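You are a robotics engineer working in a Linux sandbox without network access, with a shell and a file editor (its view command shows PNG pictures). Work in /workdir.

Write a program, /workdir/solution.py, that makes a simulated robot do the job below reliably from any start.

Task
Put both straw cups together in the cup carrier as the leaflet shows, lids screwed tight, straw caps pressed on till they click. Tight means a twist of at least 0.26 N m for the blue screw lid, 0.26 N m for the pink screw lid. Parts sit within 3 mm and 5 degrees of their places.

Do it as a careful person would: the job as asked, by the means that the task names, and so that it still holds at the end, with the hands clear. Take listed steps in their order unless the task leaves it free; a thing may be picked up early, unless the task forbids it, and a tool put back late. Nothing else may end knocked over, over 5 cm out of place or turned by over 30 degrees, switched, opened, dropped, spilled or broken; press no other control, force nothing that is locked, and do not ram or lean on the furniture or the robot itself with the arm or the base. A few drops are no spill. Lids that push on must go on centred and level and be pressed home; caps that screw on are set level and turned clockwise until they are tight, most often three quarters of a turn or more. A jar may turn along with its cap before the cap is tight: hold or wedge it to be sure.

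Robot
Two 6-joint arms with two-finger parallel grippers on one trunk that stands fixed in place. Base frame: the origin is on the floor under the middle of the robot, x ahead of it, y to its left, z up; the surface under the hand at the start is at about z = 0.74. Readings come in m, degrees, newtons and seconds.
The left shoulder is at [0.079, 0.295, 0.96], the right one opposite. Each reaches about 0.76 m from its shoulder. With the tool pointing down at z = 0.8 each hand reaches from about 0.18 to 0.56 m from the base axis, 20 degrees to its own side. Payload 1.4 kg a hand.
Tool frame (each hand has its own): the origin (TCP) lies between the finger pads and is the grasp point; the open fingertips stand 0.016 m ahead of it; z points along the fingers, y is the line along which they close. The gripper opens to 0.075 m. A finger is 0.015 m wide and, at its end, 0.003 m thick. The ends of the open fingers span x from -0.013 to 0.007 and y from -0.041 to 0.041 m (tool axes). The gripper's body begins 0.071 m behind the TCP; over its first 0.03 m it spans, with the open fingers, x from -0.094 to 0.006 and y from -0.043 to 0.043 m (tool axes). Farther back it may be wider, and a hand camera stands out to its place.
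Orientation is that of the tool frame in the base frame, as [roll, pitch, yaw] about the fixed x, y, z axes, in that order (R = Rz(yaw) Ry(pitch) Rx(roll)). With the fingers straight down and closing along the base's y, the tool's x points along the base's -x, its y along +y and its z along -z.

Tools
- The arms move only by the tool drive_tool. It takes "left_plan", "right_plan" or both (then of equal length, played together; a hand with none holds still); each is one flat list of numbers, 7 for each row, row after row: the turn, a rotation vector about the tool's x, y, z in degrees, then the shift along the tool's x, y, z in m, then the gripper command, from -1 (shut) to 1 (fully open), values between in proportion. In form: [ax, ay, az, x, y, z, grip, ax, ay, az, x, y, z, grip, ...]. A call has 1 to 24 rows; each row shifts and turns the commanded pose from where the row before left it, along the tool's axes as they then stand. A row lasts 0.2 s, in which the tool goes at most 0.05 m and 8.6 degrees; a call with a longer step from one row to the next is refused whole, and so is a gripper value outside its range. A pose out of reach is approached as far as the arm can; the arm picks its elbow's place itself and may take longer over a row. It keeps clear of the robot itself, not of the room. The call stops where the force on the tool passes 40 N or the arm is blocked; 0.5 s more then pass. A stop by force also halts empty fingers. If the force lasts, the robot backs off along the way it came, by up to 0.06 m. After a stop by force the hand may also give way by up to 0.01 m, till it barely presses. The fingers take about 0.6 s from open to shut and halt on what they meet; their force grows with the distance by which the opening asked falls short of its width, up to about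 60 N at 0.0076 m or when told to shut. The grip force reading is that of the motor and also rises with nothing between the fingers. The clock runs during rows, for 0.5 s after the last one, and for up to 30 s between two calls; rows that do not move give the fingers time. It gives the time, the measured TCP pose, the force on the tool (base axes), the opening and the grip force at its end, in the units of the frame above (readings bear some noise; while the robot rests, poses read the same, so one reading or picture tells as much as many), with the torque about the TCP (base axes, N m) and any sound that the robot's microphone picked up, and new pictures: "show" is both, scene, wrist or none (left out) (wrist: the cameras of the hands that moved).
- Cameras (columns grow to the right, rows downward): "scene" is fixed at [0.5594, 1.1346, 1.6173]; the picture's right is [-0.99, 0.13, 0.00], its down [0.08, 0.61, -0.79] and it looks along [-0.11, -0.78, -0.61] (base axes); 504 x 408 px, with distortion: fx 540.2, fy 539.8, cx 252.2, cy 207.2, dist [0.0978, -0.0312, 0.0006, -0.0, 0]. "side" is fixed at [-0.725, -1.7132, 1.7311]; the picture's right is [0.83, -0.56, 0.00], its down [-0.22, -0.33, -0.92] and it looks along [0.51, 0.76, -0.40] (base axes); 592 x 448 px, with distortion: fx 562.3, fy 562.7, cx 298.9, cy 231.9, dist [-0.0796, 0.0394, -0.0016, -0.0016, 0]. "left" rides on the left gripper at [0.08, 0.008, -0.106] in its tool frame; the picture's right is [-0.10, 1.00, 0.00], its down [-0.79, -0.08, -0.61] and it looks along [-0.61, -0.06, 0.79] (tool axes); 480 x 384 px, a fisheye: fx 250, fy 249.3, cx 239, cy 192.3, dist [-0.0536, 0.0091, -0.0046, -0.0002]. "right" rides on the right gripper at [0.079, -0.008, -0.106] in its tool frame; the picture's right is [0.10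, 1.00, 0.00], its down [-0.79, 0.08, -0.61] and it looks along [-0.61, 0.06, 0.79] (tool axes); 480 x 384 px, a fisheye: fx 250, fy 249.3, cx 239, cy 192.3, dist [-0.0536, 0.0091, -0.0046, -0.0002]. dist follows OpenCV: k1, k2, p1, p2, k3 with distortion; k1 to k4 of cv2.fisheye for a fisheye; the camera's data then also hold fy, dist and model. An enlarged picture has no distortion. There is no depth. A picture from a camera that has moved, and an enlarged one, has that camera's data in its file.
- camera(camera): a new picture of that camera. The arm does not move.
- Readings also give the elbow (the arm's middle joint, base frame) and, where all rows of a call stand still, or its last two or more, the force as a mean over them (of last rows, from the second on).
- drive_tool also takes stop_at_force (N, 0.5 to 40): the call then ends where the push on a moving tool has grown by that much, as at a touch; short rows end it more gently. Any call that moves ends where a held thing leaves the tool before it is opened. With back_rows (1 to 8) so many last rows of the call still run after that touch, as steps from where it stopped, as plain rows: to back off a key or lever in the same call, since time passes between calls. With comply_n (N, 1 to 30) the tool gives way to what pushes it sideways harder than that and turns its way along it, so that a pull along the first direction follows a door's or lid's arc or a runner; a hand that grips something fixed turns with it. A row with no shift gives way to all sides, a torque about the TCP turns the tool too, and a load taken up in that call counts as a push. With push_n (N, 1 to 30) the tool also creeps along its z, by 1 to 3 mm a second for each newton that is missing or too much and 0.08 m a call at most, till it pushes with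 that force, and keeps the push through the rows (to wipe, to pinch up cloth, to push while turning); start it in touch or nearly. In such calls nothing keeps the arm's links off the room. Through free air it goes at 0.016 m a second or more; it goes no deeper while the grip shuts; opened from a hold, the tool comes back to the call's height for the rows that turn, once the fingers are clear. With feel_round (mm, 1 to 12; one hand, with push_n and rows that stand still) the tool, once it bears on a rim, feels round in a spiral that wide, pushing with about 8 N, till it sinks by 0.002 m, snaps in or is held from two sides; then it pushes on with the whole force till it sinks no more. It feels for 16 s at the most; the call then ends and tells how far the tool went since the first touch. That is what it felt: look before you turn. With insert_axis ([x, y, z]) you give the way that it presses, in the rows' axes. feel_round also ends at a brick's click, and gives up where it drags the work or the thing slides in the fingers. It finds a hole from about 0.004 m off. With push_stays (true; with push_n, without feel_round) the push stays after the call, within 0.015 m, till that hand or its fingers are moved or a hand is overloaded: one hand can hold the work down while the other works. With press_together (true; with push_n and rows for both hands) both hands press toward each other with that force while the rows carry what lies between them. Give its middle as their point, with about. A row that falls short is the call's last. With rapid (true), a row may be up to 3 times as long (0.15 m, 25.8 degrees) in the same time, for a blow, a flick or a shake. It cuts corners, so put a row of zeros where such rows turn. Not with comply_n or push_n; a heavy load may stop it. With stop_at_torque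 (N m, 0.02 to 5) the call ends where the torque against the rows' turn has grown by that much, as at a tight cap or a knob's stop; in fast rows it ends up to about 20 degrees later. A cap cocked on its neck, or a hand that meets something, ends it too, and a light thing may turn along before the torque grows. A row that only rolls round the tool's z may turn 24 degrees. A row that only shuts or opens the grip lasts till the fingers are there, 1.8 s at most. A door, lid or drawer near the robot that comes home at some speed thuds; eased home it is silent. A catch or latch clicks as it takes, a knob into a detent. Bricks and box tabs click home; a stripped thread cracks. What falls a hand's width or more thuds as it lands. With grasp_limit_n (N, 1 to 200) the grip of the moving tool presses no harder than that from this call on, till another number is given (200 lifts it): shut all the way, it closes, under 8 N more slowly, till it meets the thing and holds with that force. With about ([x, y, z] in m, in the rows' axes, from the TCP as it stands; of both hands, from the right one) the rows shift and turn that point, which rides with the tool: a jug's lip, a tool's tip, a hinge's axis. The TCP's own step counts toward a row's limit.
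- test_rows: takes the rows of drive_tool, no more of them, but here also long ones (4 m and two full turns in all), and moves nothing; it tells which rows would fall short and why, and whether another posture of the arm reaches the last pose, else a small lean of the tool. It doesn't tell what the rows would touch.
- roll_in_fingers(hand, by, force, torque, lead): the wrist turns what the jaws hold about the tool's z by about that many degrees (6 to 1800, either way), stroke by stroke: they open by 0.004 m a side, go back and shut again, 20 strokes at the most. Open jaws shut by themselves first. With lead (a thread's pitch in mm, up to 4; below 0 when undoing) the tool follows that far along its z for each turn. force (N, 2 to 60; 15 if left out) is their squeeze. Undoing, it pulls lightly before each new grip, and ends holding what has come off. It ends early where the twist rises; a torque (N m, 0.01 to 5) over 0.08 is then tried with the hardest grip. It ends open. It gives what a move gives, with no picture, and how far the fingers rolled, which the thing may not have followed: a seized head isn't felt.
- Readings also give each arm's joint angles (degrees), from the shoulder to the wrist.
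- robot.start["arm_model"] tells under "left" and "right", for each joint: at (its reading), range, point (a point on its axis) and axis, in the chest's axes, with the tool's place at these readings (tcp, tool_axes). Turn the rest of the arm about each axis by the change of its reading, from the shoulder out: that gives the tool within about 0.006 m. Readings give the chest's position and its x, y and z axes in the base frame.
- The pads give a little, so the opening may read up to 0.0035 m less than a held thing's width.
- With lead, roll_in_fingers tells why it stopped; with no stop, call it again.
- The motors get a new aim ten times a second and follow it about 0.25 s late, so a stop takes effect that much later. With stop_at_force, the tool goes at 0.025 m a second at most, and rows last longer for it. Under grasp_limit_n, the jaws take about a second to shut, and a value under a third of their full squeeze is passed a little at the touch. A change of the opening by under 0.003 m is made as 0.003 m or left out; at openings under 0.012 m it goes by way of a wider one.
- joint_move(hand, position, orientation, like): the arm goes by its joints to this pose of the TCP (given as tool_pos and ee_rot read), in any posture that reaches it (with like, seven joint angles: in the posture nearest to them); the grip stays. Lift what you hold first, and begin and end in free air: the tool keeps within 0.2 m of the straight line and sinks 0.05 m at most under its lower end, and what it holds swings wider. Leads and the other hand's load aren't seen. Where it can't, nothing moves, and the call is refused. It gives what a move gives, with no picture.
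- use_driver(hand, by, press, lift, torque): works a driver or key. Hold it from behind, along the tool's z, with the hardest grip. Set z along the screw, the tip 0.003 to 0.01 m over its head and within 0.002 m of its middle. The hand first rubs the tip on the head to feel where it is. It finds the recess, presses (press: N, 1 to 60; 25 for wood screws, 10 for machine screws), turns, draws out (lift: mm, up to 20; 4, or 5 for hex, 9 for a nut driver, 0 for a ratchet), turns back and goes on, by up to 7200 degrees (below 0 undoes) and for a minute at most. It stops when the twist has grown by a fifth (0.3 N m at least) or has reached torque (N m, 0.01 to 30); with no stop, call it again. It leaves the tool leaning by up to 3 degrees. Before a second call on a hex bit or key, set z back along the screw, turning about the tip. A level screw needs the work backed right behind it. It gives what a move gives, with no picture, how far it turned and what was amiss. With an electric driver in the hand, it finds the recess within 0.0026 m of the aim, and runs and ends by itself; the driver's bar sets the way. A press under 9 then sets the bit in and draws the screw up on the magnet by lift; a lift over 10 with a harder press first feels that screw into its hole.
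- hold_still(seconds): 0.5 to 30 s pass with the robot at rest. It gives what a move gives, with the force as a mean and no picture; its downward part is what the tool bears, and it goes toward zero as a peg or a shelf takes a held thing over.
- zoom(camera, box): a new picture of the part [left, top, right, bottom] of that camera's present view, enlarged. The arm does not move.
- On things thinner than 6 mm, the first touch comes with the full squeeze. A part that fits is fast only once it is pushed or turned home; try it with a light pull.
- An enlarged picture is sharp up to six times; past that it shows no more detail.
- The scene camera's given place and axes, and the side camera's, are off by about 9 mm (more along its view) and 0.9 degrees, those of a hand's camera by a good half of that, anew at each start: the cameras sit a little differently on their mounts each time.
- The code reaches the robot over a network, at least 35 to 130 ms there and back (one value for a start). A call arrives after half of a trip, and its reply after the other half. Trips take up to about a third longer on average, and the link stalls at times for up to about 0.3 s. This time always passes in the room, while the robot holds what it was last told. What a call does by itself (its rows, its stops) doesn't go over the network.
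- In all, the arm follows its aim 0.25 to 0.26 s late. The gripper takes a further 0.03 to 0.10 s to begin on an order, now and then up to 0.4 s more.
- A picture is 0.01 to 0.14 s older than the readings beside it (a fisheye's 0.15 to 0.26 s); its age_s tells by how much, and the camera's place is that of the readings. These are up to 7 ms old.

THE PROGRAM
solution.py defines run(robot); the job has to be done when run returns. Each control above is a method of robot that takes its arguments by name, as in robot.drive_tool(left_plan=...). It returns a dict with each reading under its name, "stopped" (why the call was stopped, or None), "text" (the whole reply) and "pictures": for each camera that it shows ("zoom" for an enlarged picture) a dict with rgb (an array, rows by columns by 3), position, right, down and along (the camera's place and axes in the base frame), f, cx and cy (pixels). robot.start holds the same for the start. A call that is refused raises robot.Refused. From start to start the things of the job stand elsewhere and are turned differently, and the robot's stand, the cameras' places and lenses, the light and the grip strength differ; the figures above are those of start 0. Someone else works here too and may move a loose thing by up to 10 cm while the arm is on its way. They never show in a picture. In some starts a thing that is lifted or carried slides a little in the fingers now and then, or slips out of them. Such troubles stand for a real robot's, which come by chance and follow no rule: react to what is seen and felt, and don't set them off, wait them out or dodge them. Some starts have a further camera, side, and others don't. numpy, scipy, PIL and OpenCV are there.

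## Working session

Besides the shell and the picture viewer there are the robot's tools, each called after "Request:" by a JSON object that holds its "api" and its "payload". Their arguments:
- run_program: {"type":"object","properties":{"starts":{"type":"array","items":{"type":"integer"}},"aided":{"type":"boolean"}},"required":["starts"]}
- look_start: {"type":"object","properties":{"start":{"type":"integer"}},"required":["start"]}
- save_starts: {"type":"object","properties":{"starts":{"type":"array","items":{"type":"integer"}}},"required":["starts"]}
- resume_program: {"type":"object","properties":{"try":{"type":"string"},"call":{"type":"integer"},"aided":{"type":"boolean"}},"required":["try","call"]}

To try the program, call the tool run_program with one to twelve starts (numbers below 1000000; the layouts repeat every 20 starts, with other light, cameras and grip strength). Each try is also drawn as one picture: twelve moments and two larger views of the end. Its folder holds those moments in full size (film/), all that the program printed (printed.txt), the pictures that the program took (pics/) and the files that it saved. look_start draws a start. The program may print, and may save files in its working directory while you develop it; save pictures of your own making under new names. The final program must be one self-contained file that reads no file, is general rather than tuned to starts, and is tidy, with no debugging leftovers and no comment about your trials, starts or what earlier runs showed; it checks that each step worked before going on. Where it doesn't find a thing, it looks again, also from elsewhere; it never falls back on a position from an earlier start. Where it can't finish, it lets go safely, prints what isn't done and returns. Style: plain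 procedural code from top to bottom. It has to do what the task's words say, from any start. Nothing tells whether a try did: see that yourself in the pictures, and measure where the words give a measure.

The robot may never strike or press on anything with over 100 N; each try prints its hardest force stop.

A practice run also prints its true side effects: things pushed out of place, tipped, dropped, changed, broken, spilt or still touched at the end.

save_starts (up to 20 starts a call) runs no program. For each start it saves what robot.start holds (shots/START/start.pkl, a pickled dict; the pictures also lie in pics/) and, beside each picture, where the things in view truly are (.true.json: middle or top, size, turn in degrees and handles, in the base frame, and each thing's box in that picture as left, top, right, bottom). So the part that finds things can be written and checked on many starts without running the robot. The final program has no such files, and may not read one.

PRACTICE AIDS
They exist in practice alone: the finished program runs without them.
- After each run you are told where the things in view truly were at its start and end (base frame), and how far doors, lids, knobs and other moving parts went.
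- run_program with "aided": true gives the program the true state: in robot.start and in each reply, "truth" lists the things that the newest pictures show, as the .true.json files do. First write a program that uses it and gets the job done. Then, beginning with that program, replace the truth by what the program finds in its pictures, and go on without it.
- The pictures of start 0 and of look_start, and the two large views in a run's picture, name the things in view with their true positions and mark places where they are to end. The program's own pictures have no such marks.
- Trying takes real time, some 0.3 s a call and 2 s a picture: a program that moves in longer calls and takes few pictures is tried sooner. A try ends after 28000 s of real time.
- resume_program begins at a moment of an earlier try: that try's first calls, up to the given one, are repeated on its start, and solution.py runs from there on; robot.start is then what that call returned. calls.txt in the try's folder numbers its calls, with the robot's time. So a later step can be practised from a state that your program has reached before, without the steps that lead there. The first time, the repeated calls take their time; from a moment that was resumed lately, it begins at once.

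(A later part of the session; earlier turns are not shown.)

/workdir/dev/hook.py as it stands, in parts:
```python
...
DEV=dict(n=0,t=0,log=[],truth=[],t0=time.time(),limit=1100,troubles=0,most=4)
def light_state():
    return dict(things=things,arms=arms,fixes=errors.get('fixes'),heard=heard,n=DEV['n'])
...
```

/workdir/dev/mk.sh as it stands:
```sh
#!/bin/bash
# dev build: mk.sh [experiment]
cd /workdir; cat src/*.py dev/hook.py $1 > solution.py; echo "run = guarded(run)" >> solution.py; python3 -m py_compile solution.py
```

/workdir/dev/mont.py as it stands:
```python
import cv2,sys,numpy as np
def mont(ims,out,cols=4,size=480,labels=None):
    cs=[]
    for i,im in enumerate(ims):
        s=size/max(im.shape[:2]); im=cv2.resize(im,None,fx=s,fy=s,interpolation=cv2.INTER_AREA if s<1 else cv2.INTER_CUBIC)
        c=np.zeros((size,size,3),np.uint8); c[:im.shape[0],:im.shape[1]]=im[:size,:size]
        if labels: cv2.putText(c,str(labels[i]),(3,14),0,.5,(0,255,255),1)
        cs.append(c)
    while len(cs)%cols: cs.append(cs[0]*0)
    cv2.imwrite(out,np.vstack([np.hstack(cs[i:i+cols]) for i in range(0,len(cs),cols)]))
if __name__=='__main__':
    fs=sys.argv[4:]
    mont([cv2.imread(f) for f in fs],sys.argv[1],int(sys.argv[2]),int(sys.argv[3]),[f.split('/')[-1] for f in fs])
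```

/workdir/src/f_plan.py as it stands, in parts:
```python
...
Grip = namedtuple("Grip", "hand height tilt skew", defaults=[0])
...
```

Request:
{"api": "run_program", "payload": {"starts": [40,45], "aided": true}}

```text
start 40: the program crashed; ended at 49 s after 26 calls; force stops 0; side effects: sc blue boot is still touched; picture: runs/018_start40/film.png
truly, at the start (base frame, m): cup carrier middle [0.38, -0.088, 0.748], turned 172.0 degrees; blue bumper middle [0.427, 0.312, 0.756], turned 15.0 degrees; blue cup middle [0.524, 0.31, 0.787], turned -95.0 degrees; fruit basket middle [0.603, 0.244, 0.779], turned -90.0 degrees; blue straw middle [0.591, 0.023, 0.81], turned 10.0 degrees; pink bumper middle [0.591, -0.183, 0.756], turned -31.0 degrees; pink cup middle [0.488, 0.089, 0.787], turned -71.0 degrees; fruit basket middle [0.548, -0.292, 0.779], turned -79.0 degrees; pink straw middle [0.601, -0.037, 0.81], turned 10.0 degrees; blue screw lid middle [0.594, 0.437, 0.755], turned -153.0 degrees; blue straw cap middle [0.314, 0.149, 0.749], turned 17.0 degrees; pink screw lid middle [0.396, -0.393, 0.755], turned -80.0 degrees; pink straw cap middle [0.412, 0.016, 0.749], turned -76.0 degrees; straw stand middle [0.596, -0.007, 0.76], turned -80.0 degrees
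truly, at the end (base frame, m): cup carrier middle [0.38, -0.088, 0.748], turned 172.0 degrees; blue bumper middle [0.429, 0.312, 0.788], turned 15.0 degrees; blue cup middle [0.524, 0.31, 0.787], turned -95.0 degrees; fruit basket middle [0.603, 0.244, 0.779], turned -90.0 degrees; blue straw middle [0.591, 0.023, 0.81], turned 10.0 degrees; pink bumper middle [0.591, -0.183, 0.756], turned -31.0 degrees; pink cup middle [0.488, 0.089, 0.787], turned -71.0 degrees; fruit basket middle [0.548, -0.292, 0.779], turned -79.0 degrees; pink straw middle [0.601, -0.037, 0.81], turned 10.0 degrees; blue screw lid middle [0.594, 0.437, 0.755], turned -153.0 degrees; blue straw cap middle [0.314, 0.149, 0.749], turned 17.0 degrees; pink screw lid middle [0.396, -0.393, 0.755], turned -80.0 degrees; pink straw cap middle [0.412, 0.016, 0.749], turned -76.0 degrees; straw stand middle [0.596, -0.007, 0.76], turned -80.0 degrees; alarm clock middle [0.777, 0.511, 0.816], turned -102.0 degrees
40 60 63]
[15 13s]    cand pink cap None [0.41 0.02 0.75] [ 0.24 -0.97  0.  ] 0.41 [53 40 60 63]
[15 13s]    cand blue cap None [0.33 0.14 0.75] [-0.81  0.59  0.  ] 0.4 [42 41 42 38]
[15 13s]    cand blue cap None [0.31 0.16 0.75] [ 0.42 -0.91  0.  ] 0.39 [59 58 42 62]
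[15 13s]    cand blue cap None [0.32 0.14 0.75] [0.25 0.97 0.  ] 0.36 [41 42 37 32]
[15 13s]    cand pink cap None [0.41 0.01 0.75] [0.97 0.25 0.  ] 0.31 [58 59 41 60]
[15 13s] STATE surveyed
[15 13s] plan blue bumper 0.3 Grip(hand='left', height=0.025, tilt=20, skew=0) 0 None
[19 43s]   look l innov [-0.3 -0.  -0.3 -3.4 -2.  -0.1] stand:40/0.7 bbumper:292/0.8 bcup:160/0.8 bbasket:73/0.8 bstraw:83/0.6 pbumper:41/0.4 pcup:115/0.7 pstraw:68/0.7 
[21 44s]   look l innov [-0.2  0.3  0.1 -0.8  0.5 -0.2] stand:39/0.7 bbumper:135/0.8 bcup:50/0.6 bbasket:31/0.6 bstraw:83/0.6 pbumper:13/0.6 pcup:87/0.7 pstraw:10/1.0 
[26 48s] real 154
Traceback (most recent call last):
  File "solution.py", line 1992, in run
    try: f(robot)
         ~^^^^^^^
  File "solution.py", line 1942, in run
    if (BASE[name] == "carrier" or things[BASE[name]].get("home")) and assemble(robot, name):
                                                                       ~~~~~~~~^^^^^^^^^^^^^
  File "solution.py", line 1914, in assemble
    done, troubles = advance(robot, name, troubles >= 3), 0
                     ~~~~~~~^^^^^^^^^^^^^^^^^^^^^^^^^^^^
  File "solution.py", line 1892, in advance
    pick(robot, name, grip, spin)
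    ~~~~^^^^^^^^^^^^^^^^^^^^^^^^^
  File "solution.py", line 1599, in pick
    check_hold(robot, name, close_up(name, held_pose(name)[0]))
    ~~~~~~~~~~^^^^^^^^^^^^^^^^^^^^^^^^^^^^^^^^^^^^^^^^^^^^^^^^^
  File "solution.py", line 1576, in check_hold
    seen = look(robot, hand, *spots) if holding(hand, kind) else []
           ~~~~^^^^^^^^^^^^^^^^^^^^^
  File "solution.py", line 1083, in look
    for name, edges in take_in(view).items():
                       ~~~~~~~^^^^^^
  File "solution.py", line 1985, in take_in
    pickle.dump((light_state(),view,DEV['truth']),open(f'view_{DEV["n"]:03d}.pkl','wb'))
    ~~~~~~~~~~~^^^^^^^^^^^^^^^^^^^^^^^^^^^^^^^^^^^^^^^^^^^^^^^^^^^^^^^^^^^^^^^^^^^^^^^^^
_pickle.PicklingError: Can't pickle <class '<run_path>.Grip'>: import of module '<run_path>' failed

start 45: the program crashed; ended at 50 s after 27 calls; force stops 0; side effects: sc blue boot is still touched; picture: runs/018_start45/film.png
truly, at the start (base frame, m): cup carrier middle [0.452, -0.14, 0.748], turned -90.0 degrees; blue bumper middle [0.394, 0.027, 0.756], turned 171.0 degrees; blue cup middle [0.245, -0.013, 0.787], turned -27.0 degrees; fruit basket middle [0.591, 0.222, 0.779], turned -90.0 degrees; blue straw middle [0.555, -0.178, 0.81], turned 13.0 degrees; pink bumper middle [0.392, -0.474, 0.756], turned 13.0 degrees; pink cup middle [0.494, -0.336, 0.787], turned -178.0 degrees; fruit basket middle [0.351, -0.365, 0.779], turned -154.0 degrees; pink straw middle [0.569, -0.237, 0.81], turned 13.0 degrees; blue screw lid middle [0.434, 0.191, 0.755], turned 141.0 degrees; blue straw cap middle [0.594, -0.058, 0.749], turned 21.0 degrees; pink screw lid middle [0.32, -0.282, 0.755], turned -159.0 degrees; pink straw cap middle [0.717, -0.339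, 0.749], turned 11.0 degrees; straw stand middle [0.562, -0.208, 0.76], turned -77.0 degrees
truly, at the end (base frame, m): cup carrier middle [0.452, -0.14, 0.748], turned -90.0 degrees; blue bumper middle [0.392, 0.026, 0.783], turned 171.0 degrees; blue cup middle [0.245, -0.013, 0.787], turned -27.0 degrees; fruit basket middle [0.591, 0.222, 0.779], turned -90.0 degrees; blue straw middle [0.555, -0.178, 0.81], turned 13.0 degrees; pink bumper middle [0.392, -0.474, 0.756], turned 13.0 degrees; pink cup middle [0.494, -0.336, 0.787], turned -178.0 degrees; fruit basket middle [0.351, -0.365, 0.779], turned -154.0 degrees; pink straw middle [0.569, -0.237, 0.81], turned 13.0 degrees; blue screw lid middle [0.434, 0.191, 0.755], turned 141.0 degrees; blue straw cap middle [0.594, -0.058, 0.749], turned 21.0 degrees; pink screw lid middle [0.32, -0.282, 0.755], turned -159.0 degrees; pink straw cap middle [0.717, -0.339, 0.749], turned 11.0 degrees; straw stand middle [0.562, -0.208, 0.76], turned -77.0 degrees; leaflet middle [0.749, -0.025, 0.873], turned -95.0 degrees
9 64]
[15 13s]    cand pink cap None [ 0.72 -0.35  0.75] [-1.   -0.01  0.  ] 0.47 [34 34 29 37]
[15 13s]    cand pink cap None [ 0.7  -0.34  0.75] [ 0.94 -0.35  0.  ] 0.42 [63 65 61 64]
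[15 13s]    cand pink cap None [ 0.7  -0.36  0.75] [0.19 0.98 0.  ] 0.42 [58 42 59 33]
[15 13s]    cand pink cap None [ 0.7  -0.34  0.75] [ 0.95 -0.32  0.  ] 0.41 [63 65 61 64]
[15 13s]    cand pink cap None [ 0.71 -0.34  0.75] [ 0.1 -1.   0. ] 0.38 [42 60 38 65]
[15 13s]    cand pink cap None [0.23 0.57 0.75] [-0.12  0.99  0.  ] 0.2 [60  0  0  0]
[15 13s] STATE surveyed
[15 13s] plan blue bumper 0.0 Grip(hand='right', height=0.025, tilt=10, skew=0) 45 None
[19 43s]   look r innov [-0.2  0.3 -0.1  0.6 -2.4 -1.7] carrier:160/1.0 bbumper:292/0.8 bcup:17/0.8 blid:48/0.9 bcap:36/1.0 
[22 46s]   look r innov [-0.  -0.1  0.  -0.1 -0.2 -0.2] carrier:129/1.0 bbumper:146/0.7 blid:21/1.0 bcap:35/1.0 
[27 50s] real 159
Traceback (most recent call last):
  File "solution.py", line 1992, in run
    try: f(robot)
         ~^^^^^^^
  File "solution.py", line 1942, in run
    if (BASE[name] == "carrier" or things[BASE[name]].get("home")) and assemble(robot, name):
                                                                       ~~~~~~~~^^^^^^^^^^^^^
  File "solution.py", line 1914, in assemble
    done, troubles = advance(robot, name, troubles >= 3), 0
                     ~~~~~~~^^^^^^^^^^^^^^^^^^^^^^^^^^^^
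  File "solution.py", line 1892, in advance
    pick(robot, name, grip, spin)
    ~~~~^^^^^^^^^^^^^^^^^^^^^^^^^
  File "solution.py", line 1599, in pick
    check_hold(robot, name, close_up(name, held_pose(name)[0]))
    ~~~~~~~~~~^^^^^^^^^^^^^^^^^^^^^^^^^^^^^^^^^^^^^^^^^^^^^^^^^
  File "solution.py", line 1576, in check_hold
    seen = look(robot, hand, *spots) if holding(hand, kind) else []
           ~~~~^^^^^^^^^^^^^^^^^^^^^
  File "solution.py", line 1083, in look
    for name, edges in take_in(view).items():
                       ~~~~~~~^^^^^^
  File "solution.py", line 1985, in take_in
    pickle.dump((light_state(),view,DEV['truth']),open(f'view_{DEV["n"]:03d}.pkl','wb'))
    ~~~~~~~~~~~^^^^^^^^^^^^^^^^^^^^^^^^^^^^^^^^^^^^^^^^^^^^^^^^^^^^^^^^^^^^^^^^^^^^^^^^^
_pickle.PicklingError: Can't pickle <class '<run_path>.Grip'>: import of module '<run_path>' failed
```

```bash
cd /workdir; python3 - <<'P'
s=open('dev/hook.py').read()
s=s.replace("def light_state():","import sys,types\n_m=types.ModuleType('gripmod'); _m.Grip=Grip; Grip.__module__='gripmod'; sys.modules['gripmod']=_m\ndef light_state():",1)
open('dev/hook.py','w').write(s)
P
cat dev/load.py; dev/mk.sh
```

```text
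import sys,glob,pickle,json,time
sys.path.insert(0,'/workdir/dev')
for _f in sorted(glob.glob('/workdir/src/*.py')): exec(compile(open(_f).read(),_f,'exec'))
from mont import mont
exec(open('/workdir/dev/common.py').read())
V='-v' in sys.argv
def trace(*a):
    if V: print(*a)
def truth_of(start):
    seen={}
    for f in glob.glob(f'/workdir/shots/{start%20}/pics/*.true.json'):
        for t in json.load(open(f))['things']: seen[(t['name'],tuple(t['centre']))]=t
    return from_truth([seen[k] for k in sorted(seen)])
def set_state(s):
    things.clear(); things.update(s['things']); arms.update(s['arms']); errors.clear(); learn(s['fixes'])
```

Request:
{"api": "run_program", "payload": {"starts": [40,45], "aided": true}}

```text
start 40: the program crashed; ended at 557 s after 452 calls; force stops 1, the hardest at 40 N; side effects: sc blue lid is still touched; picture: runs/019_start40/film.png
truly, at the start (base frame, m): cup carrier middle [0.38, -0.088, 0.748], turned 172.0 degrees; blue bumper middle [0.427, 0.312, 0.756], turned 15.0 degrees; blue cup middle [0.524, 0.31, 0.787], turned -95.0 degrees; fruit basket middle [0.603, 0.244, 0.779], turned -90.0 degrees; blue straw middle [0.591, 0.023, 0.81], turned 10.0 degrees; pink bumper middle [0.591, -0.183, 0.756], turned -31.0 degrees; pink cup middle [0.488, 0.089, 0.787], turned -71.0 degrees; fruit basket middle [0.548, -0.292, 0.779], turned -79.0 degrees; pink straw middle [0.601, -0.037, 0.81], turned 10.0 degrees; blue screw lid middle [0.594, 0.437, 0.755], turned -153.0 degrees; blue straw cap middle [0.314, 0.149, 0.749], turned 17.0 degrees; pink screw lid middle [0.396, -0.393, 0.755], turned -80.0 degrees; pink straw cap middle [0.412, 0.016, 0.749], turned -76.0 degrees; straw stand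 middle [0.596, -0.007, 0.76], turned -80.0 degrees
truly, at the end (base frame, m): cup carrier middle [0.38, -0.088, 0.748], turned 173.0 degrees; blue bumper middle [0.43, -0.098, 0.761], turned -84.0 degrees; blue cup middle [0.43, -0.098, 0.796], turned -71.0 degrees; fruit basket middle [0.43, -0.098, 0.812], turned -67.0 degrees; blue straw middle [0.591, 0.023, 0.81], turned 10.0 degrees; pink bumper middle [0.327, -0.084, 0.761], turned -1.0 degrees; pink cup middle [0.326, -0.084, 0.796], turned -103.0 degrees; fruit basket middle [0.326, -0.083, 0.812], turned -34.0 degrees; pink straw middle [0.601, -0.037, 0.81], turned 10.0 degrees; blue screw lid middle [0.43, -0.098, 0.846], turned 116.0 degrees; blue straw cap middle [0.314, 0.149, 0.749], turned 17.0 degrees; pink screw lid middle [0.396, -0.393, 0.755], turned -80.0 degrees; pink straw cap middle [0.412, 0.016, 0.749], turned -76.0 degrees; straw stand middle [0.596, -0.007, 0.76], turned -80.0 degrees; leaflet middle [0.756, -0.01, 0.873], turned -89.0 degrees
, the hardest at 40 N
[445 547s]    TEXT stops so far: 2, the hardest at 40 N
[446 547s]   look r innov [-0.1 -0.1 -0.3  1.  -1.1 -0.5] carrier:173/1.0 stand:68/0.9 bbumper:37/0.5 bcup:22/0.4 bbasket:10/0.0 blid:88/0.9 pbumper:57/0.5 pcup:46/0.5 pbasket:81/1.0 MISSING {'blue straw': 51}
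[447 548s]    TEXT stops so far: 2, the hardest at 40 N
[448 550s]    TEXT stops so far: 2, the hardest at 40 N
[449 552s]    TEXT stops so far: 2, the hardest at 40 N
[450 553s]    TEXT stops so far: 2, the hardest at 40 N
[451 555s]    TEXT stops so far: 2, the hardest at 40 N
[451 555s]    firm 41 [ 2.3 -1.4 32.5] [0.17 0.1  0.44]
[452 557s]    TEXT stops so far: 3, the hardest at 40 N | stopped in row 6 (right hand): the arm was blocked; the commanded pose is now the measured one
blue lid: stopped in row 6 (right hand): the arm was blocked; the commanded pose is now the measured one
[452 557s] real 2212
Traceback (most recent call last):
  File "solution.py", line 1994, in run
    try: f(robot)
         ~^^^^^^^
  File "solution.py", line 1942, in run
    if (BASE[name] == "carrier" or things[BASE[name]].get("home")) and assemble(robot, name):
                                                                       ~~~~~~~~^^^^^^^^^^^^^
  File "solution.py", line 1913, in assemble
    recover(robot, name)
    ~~~~~~~^^^^^^^^^^^^^
  File "solution.py", line 2004, in recover
    DEV['troubles']+=1; return _recover(robot,name)
                               ~~~~~~~~^^^^^^^^^^^^
  File "solution.py", line 1869, in recover
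    let_go(robot, name, opening(part["kind"]))
    ~~~~~~^^^^^^^^^^^^^^^^^^^^^^^^^^^^^^^^^^^^
  File "solution.py", line 1551, in let_go
    set_gap(robot, hand, gap)
    ~~~~~~~^^^^^^^^^^^^^^^^^^
  File "solution.py", line 901, in set_gap
    send(robot, {hand: []}, rows)
    ~~~~^^^^^^^^^^^^^^^^^^^^^^^^^
  File "solution.py", line 801, in send
    reply = robot.drive_tool(**{hand + "_plan": np.ravel(rows[i:i + 24]).tolist() for hand, rows in plans.items()},
  File "solution.py", line 1975, in call
    if DEV['t']>DEV['limit'] or DEV['troubles']>DEV['most']: raise RuntimeError('dev limit')
                                                             ^^^^^^^^^^^^^^^^^^^^^^^^^^^^^^^
RuntimeError: dev limit

start 45: the program crashed; ended at 383 s after 340 calls; force stops 0; side effects: none; picture: runs/019_start45/film.png
truly, at the start (base frame, m): cup carrier middle [0.452, -0.14, 0.748], turned -90.0 degrees; blue bumper middle [0.394, 0.027, 0.756], turned 171.0 degrees; blue cup middle [0.245, -0.013, 0.787], turned -27.0 degrees; fruit basket middle [0.591, 0.222, 0.779], turned -90.0 degrees; blue straw middle [0.555, -0.178, 0.81], turned 13.0 degrees; pink bumper middle [0.392, -0.474, 0.756], turned 13.0 degrees; pink cup middle [0.494, -0.336, 0.787], turned -178.0 degrees; fruit basket middle [0.351, -0.365, 0.779], turned -154.0 degrees; pink straw middle [0.569, -0.237, 0.81], turned 13.0 degrees; blue screw lid middle [0.434, 0.191, 0.755], turned 141.0 degrees; blue straw cap middle [0.594, -0.058, 0.749], turned 21.0 degrees; pink screw lid middle [0.32, -0.282, 0.755], turned -159.0 degrees; pink straw cap middle [0.717, -0.339, 0.749], turned 11.0 degrees; straw stand middle [0.562, -0.208, 0.76], turned -77.0 degrees
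truly, at the end (base frame, m): cup carrier middle [0.451, -0.14, 0.748], turned -90.0 degrees; blue bumper middle [0.453, -0.087, 0.761], turned 110.0 degrees; blue cup middle [0.452, -0.087, 0.796], turned -75.0 degrees; fruit basket middle [0.452, -0.087, 0.812], turned -96.0 degrees; blue straw middle [0.555, -0.178, 0.81], turned 13.0 degrees; pink bumper middle [0.454, -0.193, 0.761], turned 60.0 degrees; pink cup middle [0.453, -0.194, 0.796], turned -163.0 degrees; fruit basket middle [0.453, -0.193, 0.812], turned -124.0 degrees; pink straw middle [0.569, -0.237, 0.81], turned 13.0 degrees; blue screw lid middle [0.452, -0.087, 0.846], turned 83.0 degrees; blue straw cap middle [0.594, -0.058, 0.749], turned 21.0 degrees; pink screw lid middle [0.32, -0.282, 0.755], turned -159.0 degrees; pink straw cap middle [0.717, -0.339, 0.749], turned 11.0 degrees; straw stand middle [0.562, -0.208, 0.76], turned -77.0 degrees; leaflet middle [0.749, -0.025, 0.873], turned -95.0 degrees
 49, 'blue cup': 92}
[329 365s]    TEXT stops so far: 3
[330 365s]   look r innov [ 0.1 -0.1  0.1 -0.6  1.3  0.6] carrier:97/1.0 bbumper:36/0.6 bcup:14/0.2 blid:88/0.6 bcap:39/1.0 pbumper:51/0.5 pcup:36/0.6 pbasket:71/0.9 plid:39/0.8 
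[331 366s]    TEXT stops so far: 3
[332 367s]    TEXT stops so far: 3
[333 368s]    TEXT stops so far: 3
[334 374s]    TEXT stops so far: 3
[335 376s]    TEXT stops so far: 3
[336 377s]    TEXT stops so far: 3
[336 377s]    firm 38 [-2.  -0.1 29.6] [ 0.16 -0.37  0.29]
[337 379s]    TEXT stops so far: 4 | stopped in row 5 (right hand): the arm was blocked; the commanded pose is now the measured one
blue lid: stopped in row 5 (right hand): the arm was blocked; the commanded pose is now the measured one
[338 380s]    TEXT stops so far: 4
[339 381s]    TEXT stops so far: 4
[340 383s]    TEXT stops so far: 4
[340 383s] settled? blue lid [-1.62  0.85  4.71] 0.0
blue lid: it cannot be turned tight
[340 383s] real 1548
Traceback (most recent call last):
  File "solution.py", line 1994, in run
    try: f(robot)
         ~^^^^^^^
  File "solution.py", line 1942, in run
    if (BASE[name] == "carrier" or things[BASE[name]].get("home")) and assemble(robot, name):
                                                                       ~~~~~~~~^^^^^^^^^^^^^
  File "solution.py", line 1913, in assemble
    recover(robot, name)
    ~~~~~~~^^^^^^^^^^^^^
  File "solution.py", line 2004, in recover
    DEV['troubles']+=1; return _recover(robot,name)
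                               ~~~~~~~~^^^^^^^^^^^^
  File "solution.py", line 1872, in recover
    set_gap(robot, hand, max(arms[hand]["gap"], opening(part["kind"])))
    ~~~~~~~^^^^^^^^^^^^^^^^^^^^^^^^^^^^^^^^^^^^^^^^^^^^^^^^^^^^^^^^^^^^
  File "solution.py", line 901, in set_gap
    send(robot, {hand: []}, rows)
    ~~~~^^^^^^^^^^^^^^^^^^^^^^^^^
  File "solution.py", line 801, in send
    reply = robot.drive_tool(**{hand + "_plan": np.ravel(rows[i:i + 24]).tolist() for hand, rows in plans.items()},
  File "solution.py", line 1975, in call
    if DEV['t']>DEV['limit'] or DEV['troubles']>DEV['most']: raise RuntimeError('dev limit')
                                                             ^^^^^^^^^^^^^^^^^^^^^^^^^^^^^^^
RuntimeError: dev limit
```

```bash
cd /workdir; grep -v "cand\|TEXT stops so far: [0-9]*\(, the hardest at [0-9]* N\)\?$" runs/019_start45/printed.txt | cut -c1-210 | sed 's/look \(.\) innov/L\1/' | grep -v "  L[lr]" | head -210
```

```text
[15 13s] STATE surveyed
[15 13s] plan blue bumper 0.0 Grip(hand='right', height=0.025, tilt=10, skew=0) 45 None
[26 48s]    in hand blue bumper 0.72 [237] 0 -25
[29 51s]    in hand blue bumper 0.85 [199] 0 0
[29 51s] align blue bumper [-4.01 -3.7  16.21] 0.6 in hand [ 4.35  0.35 35.22]
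        truth blue bumper [0.457, -0.089] z0.773 yaw 156 t1 | cup carrier [0.452, -0.14] z0.74 yaw -90 t0
[33 53s] align blue bumper [ 0.53 -0.77  4.1 ] 0.0 in hand [ 4.35  0.35 35.23]
        truth blue bumper [0.457, -0.088] z0.761 yaw 156 t2 | cup carrier [0.452, -0.14] z0.74 yaw -90 t0
[36 55s] entering blue bumper [-2.37 -2.31 -6.61] [-6.8 -4.   1. ]
        truth blue bumper [0.453, -0.09] z0.749 yaw 156 t3 | cup carrier [0.452, -0.14] z0.74 yaw -90 t0
[37 56s] down blue bumper [-1.78 -0.26 -0.85] [ 5.4  3.4 -0.5]
[41 59s] STATE blue bumper False
        truth blue bumper [0.453, -0.089] z0.745 yaw 156 t0
[41 59s] settled? blue bumper [-1.75 -1.34 -1.07] 1.1
[41 59s] STATE blue bumper True
        truth blue bumper [0.453, -0.089] z0.745 yaw 156 t0
[41 59s] plan pink bumper 0.0 Grip(hand='right', height=0.025, tilt=15, skew=0) -30 None
[51 71s]    in hand pink bumper 0.7 [225] 0 -25
[54 75s]    in hand pink bumper 0.73 [186] 0 -25
[54 75s] align pink bumper [-9.24  1.76 16.04] 0.6 in hand [ 5.44  0.2  30.89]
        truth pink bumper [0.453, -0.189] z0.771 yaw 60 t2 | cup carrier [0.452, -0.14] z0.74 yaw -90 t0
[58 78s] align pink bumper [ 0.24 -1.05  3.76] 0.1 in hand [ 5.45  0.2  30.89]
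        truth pink bumper [0.457, -0.193] z0.759 yaw 59 t1 | cup carrier [0.452, -0.14] z0.74 yaw -90 t0
[58 78s]    nudge [ 0.24 -1.05  3.76] [0.15 0.   0.   0.   0.   0.  ]
[61 79s] align pink bumper [ 0.09 -0.78  3.71] 0.1 in hand [ 5.44  0.2  30.89]
        truth pink bumper [0.457, -0.192] z0.759 yaw 59 t1 | cup carrier [0.452, -0.14] z0.74 yaw -90 t0
[64 81s] entering pink bumper [-3.44 -1.66 -7.03] [-2.  -1.3  1.3]
        truth pink bumper [0.453, -0.193] z0.748 yaw 60 t3 | cup carrier [0.451, -0.14] z0.74 yaw -90 t0
[65 82s] down pink bumper [ 0.65 -0.31  1.03] [ 4.8  0.8 -0.7]
[69 85s] STATE pink bumper False
        truth pink bumper [0.455, -0.192] z0.745 yaw 60 t0
[69 85s] settled? pink bumper [ 0.14 -0.83 -0.21] 0.5
[69 85s] STATE pink bumper True
        truth pink bumper [0.455, -0.192] z0.745 yaw 60 t0
[69 85s] plan blue cup 0.4 Grip(hand='right', height=0.066, tilt=-5, skew=0) 45 None
[80 98s]    in hand blue cup 0.8 [219] 0 0
[83 102s]    in hand blue cup 0.72 [188] 0 -25
[83 102s] align blue cup [-2.04 -5.91  9.1 ] 0.8 in hand [-7.26  0.78 74.29]
        truth blue cup [0.453, -0.093] z0.787 yaw -102 t1 | blue bumper [0.453, -0.089] z0.745 yaw 156 t0
[85 106s]    nudge [-0.61  0.06  5.9 ] [ 0.    0.    0.   -0.13  0.    0.34]
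[86 106s]    nudge [-0.78 -0.08  5.72] [ 0.    0.    0.   -0.15  0.    0.26]
[87 107s]    nudge [-0.79 -0.18  5.72] [ 0.    0.    0.   -0.15  0.    0.15]
[90 108s] align blue cup [ 2.77 -0.89  4.59] 0.7 in hand [-7.25  0.78 74.29]
        truth blue cup [0.456, -0.089] z0.782 yaw -101 t0 | blue bumper [0.453, -0.089] z0.745 yaw 156 t0
[90 108s]    nudge [ 2.77 -0.89  4.59] [0.   0.   0.48 0.   0.44 0.  ]
[91 110s]    nudge [0.9  0.32 2.82] [0.   0.   0.22 0.   0.   0.  ]
[92 111s]    nudge [0.68 0.57 2.33] [0.   0.   0.   0.   0.04 1.03]
[95 112s] align blue cup [-0.46 -0.25  2.11] 0.7 in hand [-7.24  0.77 74.29]
        truth blue cup [0.452, -0.089] z0.779 yaw -100 t1 | blue bumper [0.453, -0.089] z0.745 yaw 156 t0
[99 115s] entering blue cup [-0.75 -0.89 -3.48] [-2.  -1.   2.4]
        truth blue cup [0.451, -0.09] z0.774 yaw -100 t1 | blue bumper [0.453, -0.089] z0.745 yaw 156 t2
[100 117s] down blue cup [ 2.14 -0.07  3.76] [ 0.1 -1.   1.2]
[101 118s] down blue cup [1.76 0.54 3.95] [-0.3 -0.3  1.1]
[104 119s]    in hand blue cup 0.71 [188] 0 -25
[104 119s] align blue cup [-5.15 -2.91 17.22] 0.4 in hand [-7.02  0.61 74.17]
        truth blue cup [0.453, -0.088] z0.795 yaw -101 t0 | blue bumper [0.453, -0.088] z0.745 yaw 157 t0
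[106 122s]    nudge [0.98 0.28 1.68] [0.   0.   0.   0.   0.14 1.19]
[107 124s]    nudge [1.86 0.74 1.14] [0.   0.   0.   0.35 0.   0.  ]
[108 125s]    nudge [-1.7  -0.66  0.91] [ 0.    0.   -0.42  0.    0.    0.  ]
[111 126s] align blue cup [1.19 0.24 3.67] 0.2 in hand [-7.03  0.61 74.17]
        truth blue cup [0.455, -0.087] z0.782 yaw -100 t1 | blue bumper [0.453, -0.088] z0.745 yaw 157 t0
[111 126s]    nudge [1.19 0.24 3.67] [ 0.    0.    0.    0.23  0.   -0.27]
[114 127s] align blue cup [0.08 0.06 4.4 ] 0.3 in hand [-7.02  0.6  74.17]
        truth blue cup [0.454, -0.087] z0.782 yaw -100 t1 | blue bumper [0.453, -0.088] z0.745 yaw 157 t0
[118 130s] entering blue cup [ 0.44 -0.33 -4.28] [1.5 0.5 2.6]
        truth blue cup [0.452, -0.087] z0.772 yaw -101 t2 | blue bumper [0.452, -0.088] z0.745 yaw 157 t1
[119 132s] down blue cup [ 2.3   0.48 -0.14] [8.6 3.6 1.1]
[123 135s] STATE blue cup False
        truth blue cup [0.452, -0.087] z0.749 yaw -101 t0
[126 139s] settled? blue cup [ 0.62  0.48 -0.38] 1.2
[126 139s] STATE blue cup True
        truth blue cup [0.452, -0.087] z0.749 yaw -101 t0
[126 139s] plan pink cup 0.0 Grip(hand='right', height=0.066, tilt=10, skew=0) 0 None
[137 151s]    in hand pink cup 0.88 [224] 0 0
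[140 154s]    in hand pink cup 0.87 [198] 0 0
[140 154s] align pink cup [-5.5  -1.05 18.18] 0.5 in hand [10.39  0.25 75.05]
        truth pink cup [0.457, -0.192] z0.795 yaw -163 t0 | pink bumper [0.455, -0.192] z0.745 yaw 60 t0
[142 156s]    nudge [ 0.24 -0.94  3.95] [0.14 0.   0.   0.   0.   0.  ]
[145 157s] align pink cup [ 0.59 -0.79  1.6 ] 0.4 in hand [10.38  0.25 75.05]
        truth pink cup [0.456, -0.193] z0.778 yaw -163 t1 | pink bumper [0.455, -0.192] z0.745 yaw 60 t0
[149 159s] entering pink cup [ 1.01 -0.26 -4.52] [-2.1 -0.4  1.4]
        truth pink cup [0.454, -0.193] z0.77 yaw -163 t2 | pink bumper [0.454, -0.193] z0.744 yaw 60 t3
[150 161s] down pink cup [1.88 0.03 1.66] [6.1 2.  2.8]
[154 164s] STATE pink cup False
        truth pink cup [0.454, -0.193] z0.749 yaw -163 t0
[154 164s] settled? pink cup [ 0.58 -0.14  0.05] 0.2
[154 164s] STATE pink cup True
        truth pink cup [0.454, -0.193] z0.749 yaw -163 t0
[154 164s] plan blue basket 0.9 Grip(hand='left', height=0.075, tilt=30, skew=0) -15 None
[165 179s]    in hand blue basket 0.8 [157] 0 0
[168 183s]    in hand blue basket 0.68 [145] 0 -25
[168 183s] align blue basket [-3.41  1.02 14.97] 0.4 in hand [36.65 -0.61 71.62]
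        truth fruit basket [0.45, -0.086] z0.858 yaw -120 t1 | fruit basket [0.351, -0.365] z0.74 yaw -154 t0 | blue cup [0.452, -0.087] z0.749 yaw -101 t0
[169 185s]    nudge [0.18 0.68 5.32] [ 0.    0.    0.   -0.07 -0.15  0.  ]
[170 186s]    nudge [0.28 0.58 5.32] [ 0.    0.    0.   -0.04 -0.14  0.  ]
[171 186s]    nudge [0.17 0.7  5.42] [ 0.    0.    0.   -0.07 -0.15  0.  ]
[174 187s] align blue basket [-0.49 -2.69  3.54] 0.5 in hand [36.66 -0.61 71.63]
        truth fruit basket [0.452, -0.088] z0.846 yaw -120 t0 | fruit basket [0.351, -0.365] z0.74 yaw -154 t0 | blue cup [0.452, -0.087] z0.749 yaw -101 t0
[174 187s]    nudge [-0.49 -2.69  3.54] [0.23 0.   0.   0.31 0.   0.  ]
[177 189s] align blue basket [ 0.27 -1.    3.26] 0.6 in hand [36.66 -0.61 71.63]
        truth fruit basket [0.452, -0.085] z0.846 yaw -119 t1 | fruit basket [0.351, -0.365] z0.74 yaw -154 t0 | blue cup [0.452, -0.087] z0.749 yaw -101 t0
[177 189s]    nudge [ 0.27 -1.    3.26] [ 0.    0.    0.    0.18  0.   -0.34]
[178 190s]    nudge [-0.37  1.59  2.77] [ 0.    0.   -0.36  0.   -0.21  0.  ]
[181 191s] align blue basket [-0.52  0.82  4.81] 0.5 in hand [36.66 -0.61 71.63]
        truth fruit basket [0.452, -0.085] z0.848 yaw -120 t1 | fruit basket [0.351, -0.365] z0.74 yaw -154 t0 | blue cup [0.452, -0.087] z0.749 yaw -101 t0
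[185 193s] entering blue basket [ 0.01  0.62 -2.53] [-1.5  1.9 -0.3]
        truth fruit basket [0.452, -0.084] z0.84 yaw -120 t1 | fruit basket [0.351, -0.365] z0.74 yaw -154 t0 | blue cup [0.452, -0.086] z0.749 yaw -101 t0
[188 195s]    in hand blue basket 0.69 [146] 0 -25
[188 195s] align blue basket [-2.    3.09 14.06] 1.3 in hand [36.66 -0.6  71.6 ]
        truth fruit basket [0.452, -0.084] z0.856 yaw -120 t1 | fruit basket [0.351, -0.365] z0.74 yaw -154 t0 | blue cup [0.452, -0.087] z0.749 yaw -101 t0
[189 196s]    nudge [ 0.47 -0.88  1.35] [ 0.   0.   0.   0.   0.  -0.2]
[190 198s]    nudge [-0.13 -0.77  1.65] [ 0.    0.    0.    0.    0.   -0.42]
[193 198s] align blue basket [2.67 0.6  1.25] 0.2 in hand [36.67 -0.6  71.6 ]
        truth fruit basket [0.454, -0.085] z0.844 yaw -119 t0 | fruit basket [0.351, -0.365] z0.74 yaw -154 t0 | blue cup [0.452, -0.087] z0.749 yaw -101 t0
[193 198s]    nudge [2.67 0.6  1.25] [-0.24  0.    0.    0.28  0.    0.  ]
[194 200s]    nudge [-0.29  1.89  0.53] [ 0.    0.   -0.4   0.    0.    0.74]
[195 201s]    nudge [-0.8   0.13  4.14] [ 0.    0.   -0.17  0.    0.11  0.  ]
[198 202s] align blue basket [ 0.38 -0.97  7.3 ] 0.5 in hand [36.67 -0.61 71.6 ]
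        truth fruit basket [0.453, -0.087] z0.85 yaw -119 t0 | fruit basket [0.351, -0.365] z0.74 yaw -154 t0 | blue cup [0.452, -0.087] z0.749 yaw -101 t0
[198 202s]    nudge [ 0.38 -0.97  7.3 ] [ 0.    0.    0.25  0.    0.   -0.27]
[199 203s]    nudge [-0.36  0.61  5.19] [ 0.    0.   -0.18  0.    0.    0.11]
[200 204s]    nudge [ 0.51 -0.44  6.48] [0.   0.   0.   0.13 0.   0.  ]
[203 205s] align blue basket [ 0.39 -0.85  6.56] 0.5 in hand [36.67 -0.61 71.6 ]
        truth fruit basket [0.453, -0.087] z0.849 yaw -119 t0 | fruit basket [0.351, -0.365] z0.74 yaw -154 t0 | blue cup [0.452, -0.087] z0.749 yaw -101 t0
[207 207s] entering blue basket [-0.54 -0.63 -7.25] [-4.7  4.7 -1.6]
        truth fruit basket [0.451, -0.086] z0.835 yaw -119 t2 | fruit basket [0.351, -0.365] z0.74 yaw -154 t0 | blue cup [0.452, -0.086] z0.749 yaw -101 t1
[210 209s] entering blue basket [ -0.59  -1.21 -21.45] [ 5.1 -5.6  0.3]
        truth fruit basket [0.451, -0.086] z0.821 yaw -120 t1 | fruit basket [0.351, -0.365] z0.74 yaw -154 t0 | blue cup [0.452, -0.087] z0.749 yaw -101 t0
[211 211s] down blue basket [ 2.61 -3.1   6.23] [ 1.3 -0.7  4. ]
[215 214s] STATE blue basket False
        truth fruit basket [0.453, -0.087] z0.773 yaw -120 t0 | fruit basket [0.351, -0.365] z0.74 yaw -154 t0
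[215 214s] settled? blue basket [ 0.45 -0.11  0.61] 0.2
[215 214s] STATE blue basket True
        truth fruit basket [0.453, -0.087] z0.773 yaw -120 t0 | fruit basket [0.351, -0.365] z0.74 yaw -154 t0
[215 214s] plan pink basket 0.0 Grip(hand='right', height=0.075, tilt=10, skew=0) -15 None
[225 229s]    in hand pink basket 0.76 [198] 0 0
[228 232s]    in hand pink basket 0.79 [148] 0 0
[228 232s] align pink basket [-3.59  2.14 16.01] 0.8 in hand [11.37  1.36 82.78]
        truth fruit basket [0.453, -0.087] z0.773 yaw -120 t0 | fruit basket [0.454, -0.191] z0.858 yaw -124 t0 | pink cup [0.454, -0.193] z0.749 yaw -163 t0
[229 234s]    nudge [-0.31 -1.3   4.13] [ 0.17  0.    0.   -0.11  0.    0.  ]
[230 235s]    nudge [-0.69 -0.53  3.64] [ 0.    0.    0.   -0.14  0.   -0.29]
[231 236s]    nudge [ 0.43 -0.68  2.5 ] [ 0.    0.    0.    0.    0.   -0.67]
[234 237s] align pink basket [ 0.16 -0.05  2.07] 0.2 in hand [11.39  1.36 82.77]
        truth fruit basket [0.453, -0.087] z0.773 yaw -120 t0 | fruit basket [0.454, -0.193] z0.843 yaw -124 t1 | pink cup [0.454, -0.193] z0.749 yaw -163 t0
[237 238s] entering pink basket [-1.1  -0.34 -5.18] [-2.5 -0.6  0.1]
        truth fruit basket [0.453, -0.087] z0.773 yaw -120 t0 | fruit basket [0.454, -0.194] z0.836 yaw -125 t2 | pink cup [0.454, -0.193] z0.749 yaw -163 t0
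[240 240s] entering pink basket [  0.26   1.25 -15.21] [6.1 1.8 0.2]
        truth fruit basket [0.453, -0.087] z0.773 yaw -120 t0 | fruit basket [0.454, -0.193] z0.827 yaw -124 t1 | pink cup [0.454, -0.193] z0.749 yaw -163 t0
[241 242s] down pink basket [ 1.03 -0.08  3.25] [0.2 1.2 1.4]
[245 245s] STATE pink basket False
        truth fruit basket [0.453, -0.087] z0.773 yaw -120 t0 | fruit basket [0.453, -0.193] z0.773 yaw -124 t0
[245 245s] settled? pink basket [-0.19  0.45 -0.12] 0.3
[245 245s] STATE pink basket True
        truth fruit basket [0.453, -0.087] z0.773 yaw -120 t0 | fruit basket [0.453, -0.193] z0.773 yaw -124 t0
[245 245s] plan blue lid 4.0 Grip(hand='right', height=0.012, tilt=35, skew=0) 45 None
[255 258s]    in hand blue lid 0.71 [194] 0 -25
[258 261s]    in hand blue lid 0.83 [157] 0 0
[258 261s] align blue lid [ 0.16 -5.89 17.25] 0.5 in hand [ 5.76  0.29 18.73]
        truth blue screw lid [0.458, -0.089] z0.868 yaw 155 t1 | blue cup [0.452, -0.087] z0.749 yaw -101 t0
[260 263s]    nudge [-0.6   0.26  3.48] [0.   0.   0.   0.   0.   0.62]
[263 265s] align blue lid [0.64 1.98 1.74] 0.3 in hand [ 5.74  0.29 18.71]
        truth blue screw lid [0.453, -0.084] z0.852 yaw 156 t1 | blue cup [0.452, -0.087] z0.749 yaw -101 t0
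[263 265s]    nudge [0.64 1.98 1.74] [-0.36  0.    0.    0.    0.   -1.83]
[264 266s]    nudge [0.65 0.8  1.42] [-0.38  0.    0.    0.    0.78  0.  ]
[265 268s]    nudge [ 0.76 -0.01  1.74] [-0.2  0.   0.   0.   0.6  0. ]
[268 268s] align blue lid [ 0.71 -0.1   1.97] 1.9 in hand [ 5.72  0.29 18.69]
        truth blue screw lid [0.454, -0.087] z0.852 yaw 154 t2 | blue cup [0.452, -0.087] z0.749 yaw -101 t0
[271 270s] entering blue lid [-0.87 -0.65 -5.34] [-0.8  0.   0.4]
        truth blue screw lid [0.452, -0.088] z0.843 yaw 154 t3 | blue cup [0.452, -0.087] z0.749 yaw -101 t0
[272 272s] down blue lid [0.96 2.37 5.98] [2.7 1.1 6. ]
[276 275s] STATE blue lid False
        truth blue screw lid [0.453, -0.087] z0.836 yaw 155 t0
[276 275s] settled? blue lid [ 0.03 -0.18  6.46] 1.0
[276 275s] screw Grip(hand='right', height=0.012, tilt=10, skew=0) 500 280
[287 293s]    firm 38 [ 0.4  0.1 29.6] [ 0.16 -0.19  0.04]
[288 295s]    TEXT stops so far: 1 | stopped in row 5 (right hand): the arm was blocked; the commanded pose is now the measured one
blue lid: stopped in row 5 (right hand): the arm was blocked; the commanded pose is now the measured one
[291 299s] settled? blue lid [0.01 0.7  5.6 ] 0.0
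[291 299s] screw Grip(hand='right', height=0.012, tilt=10, skew=0) 500 280
[303 321s]    firm 38 [-2.8 -1.6 27.3] [ 0.24 -0.31  0.08]
[304 322s]    TEXT stops so far: 2 | stopped in row 4 (right hand): the arm was blocked; the commanded pose is now the measured one
blue lid: stopped in row 4 (right hand): the arm was blocked; the commanded pose is now the measured one
[307 326s] settled? blue lid [-3.23  0.6   5.25] 0.0
[307 326s] screw Grip(hand='right', height=0.012, tilt=10, skew=0) 500 280
[320 350s]    firm 38 [-0.5  1.  30.3] [ 0.01 -0.19  0.26]
[321 351s]    TEXT stops so far: 3 | stopped in row 5 (right hand): the arm was blocked; the commanded pose is now the measured one
blue lid: stopped in row 5 (right hand): the arm was blocked; the commanded pose is now the measured one
[324 355s] settled? blue lid [-0.66 -0.2   4.97] 0.0
[324 355s] screw Grip(hand='right', height=0.012, tilt=10, skew=0) 490 280
[336 377s]    firm 38 [-2.  -0.1 29.6] [ 0.16 -0.37  0.29]
[337 379s]    TEXT stops so far: 4 | stopped in row 5 (right hand): the arm was blocked; the commanded pose is now the measured one
blue lid: stopped in row 5 (right hand): the arm was blocked; the commanded pose is now the measured one
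[340 383s] settled? blue lid [-1.62  0.85  4.71] 0.0
blue lid: it cannot be turned tight
[340 383s] real 1548
Traceback (most recent call last):
  File "solution.py", line 1994, in run
    try: f(robot)
         ~^^^^^^^
  File "solution.py", line 1942, in run
    if (BASE[name] == "carrier" or things[BASE[name]].get("home")) and assemble(robot, name):
                                                                       ~~~~~~~~^^^^^^^^^^^^^
  File "solution.py", line 1913, in assemble
    recover(robot, name)
    ~~~~~~~^^^^^^^^^^^^^
  File "solution.py", line 2004, in recover
```

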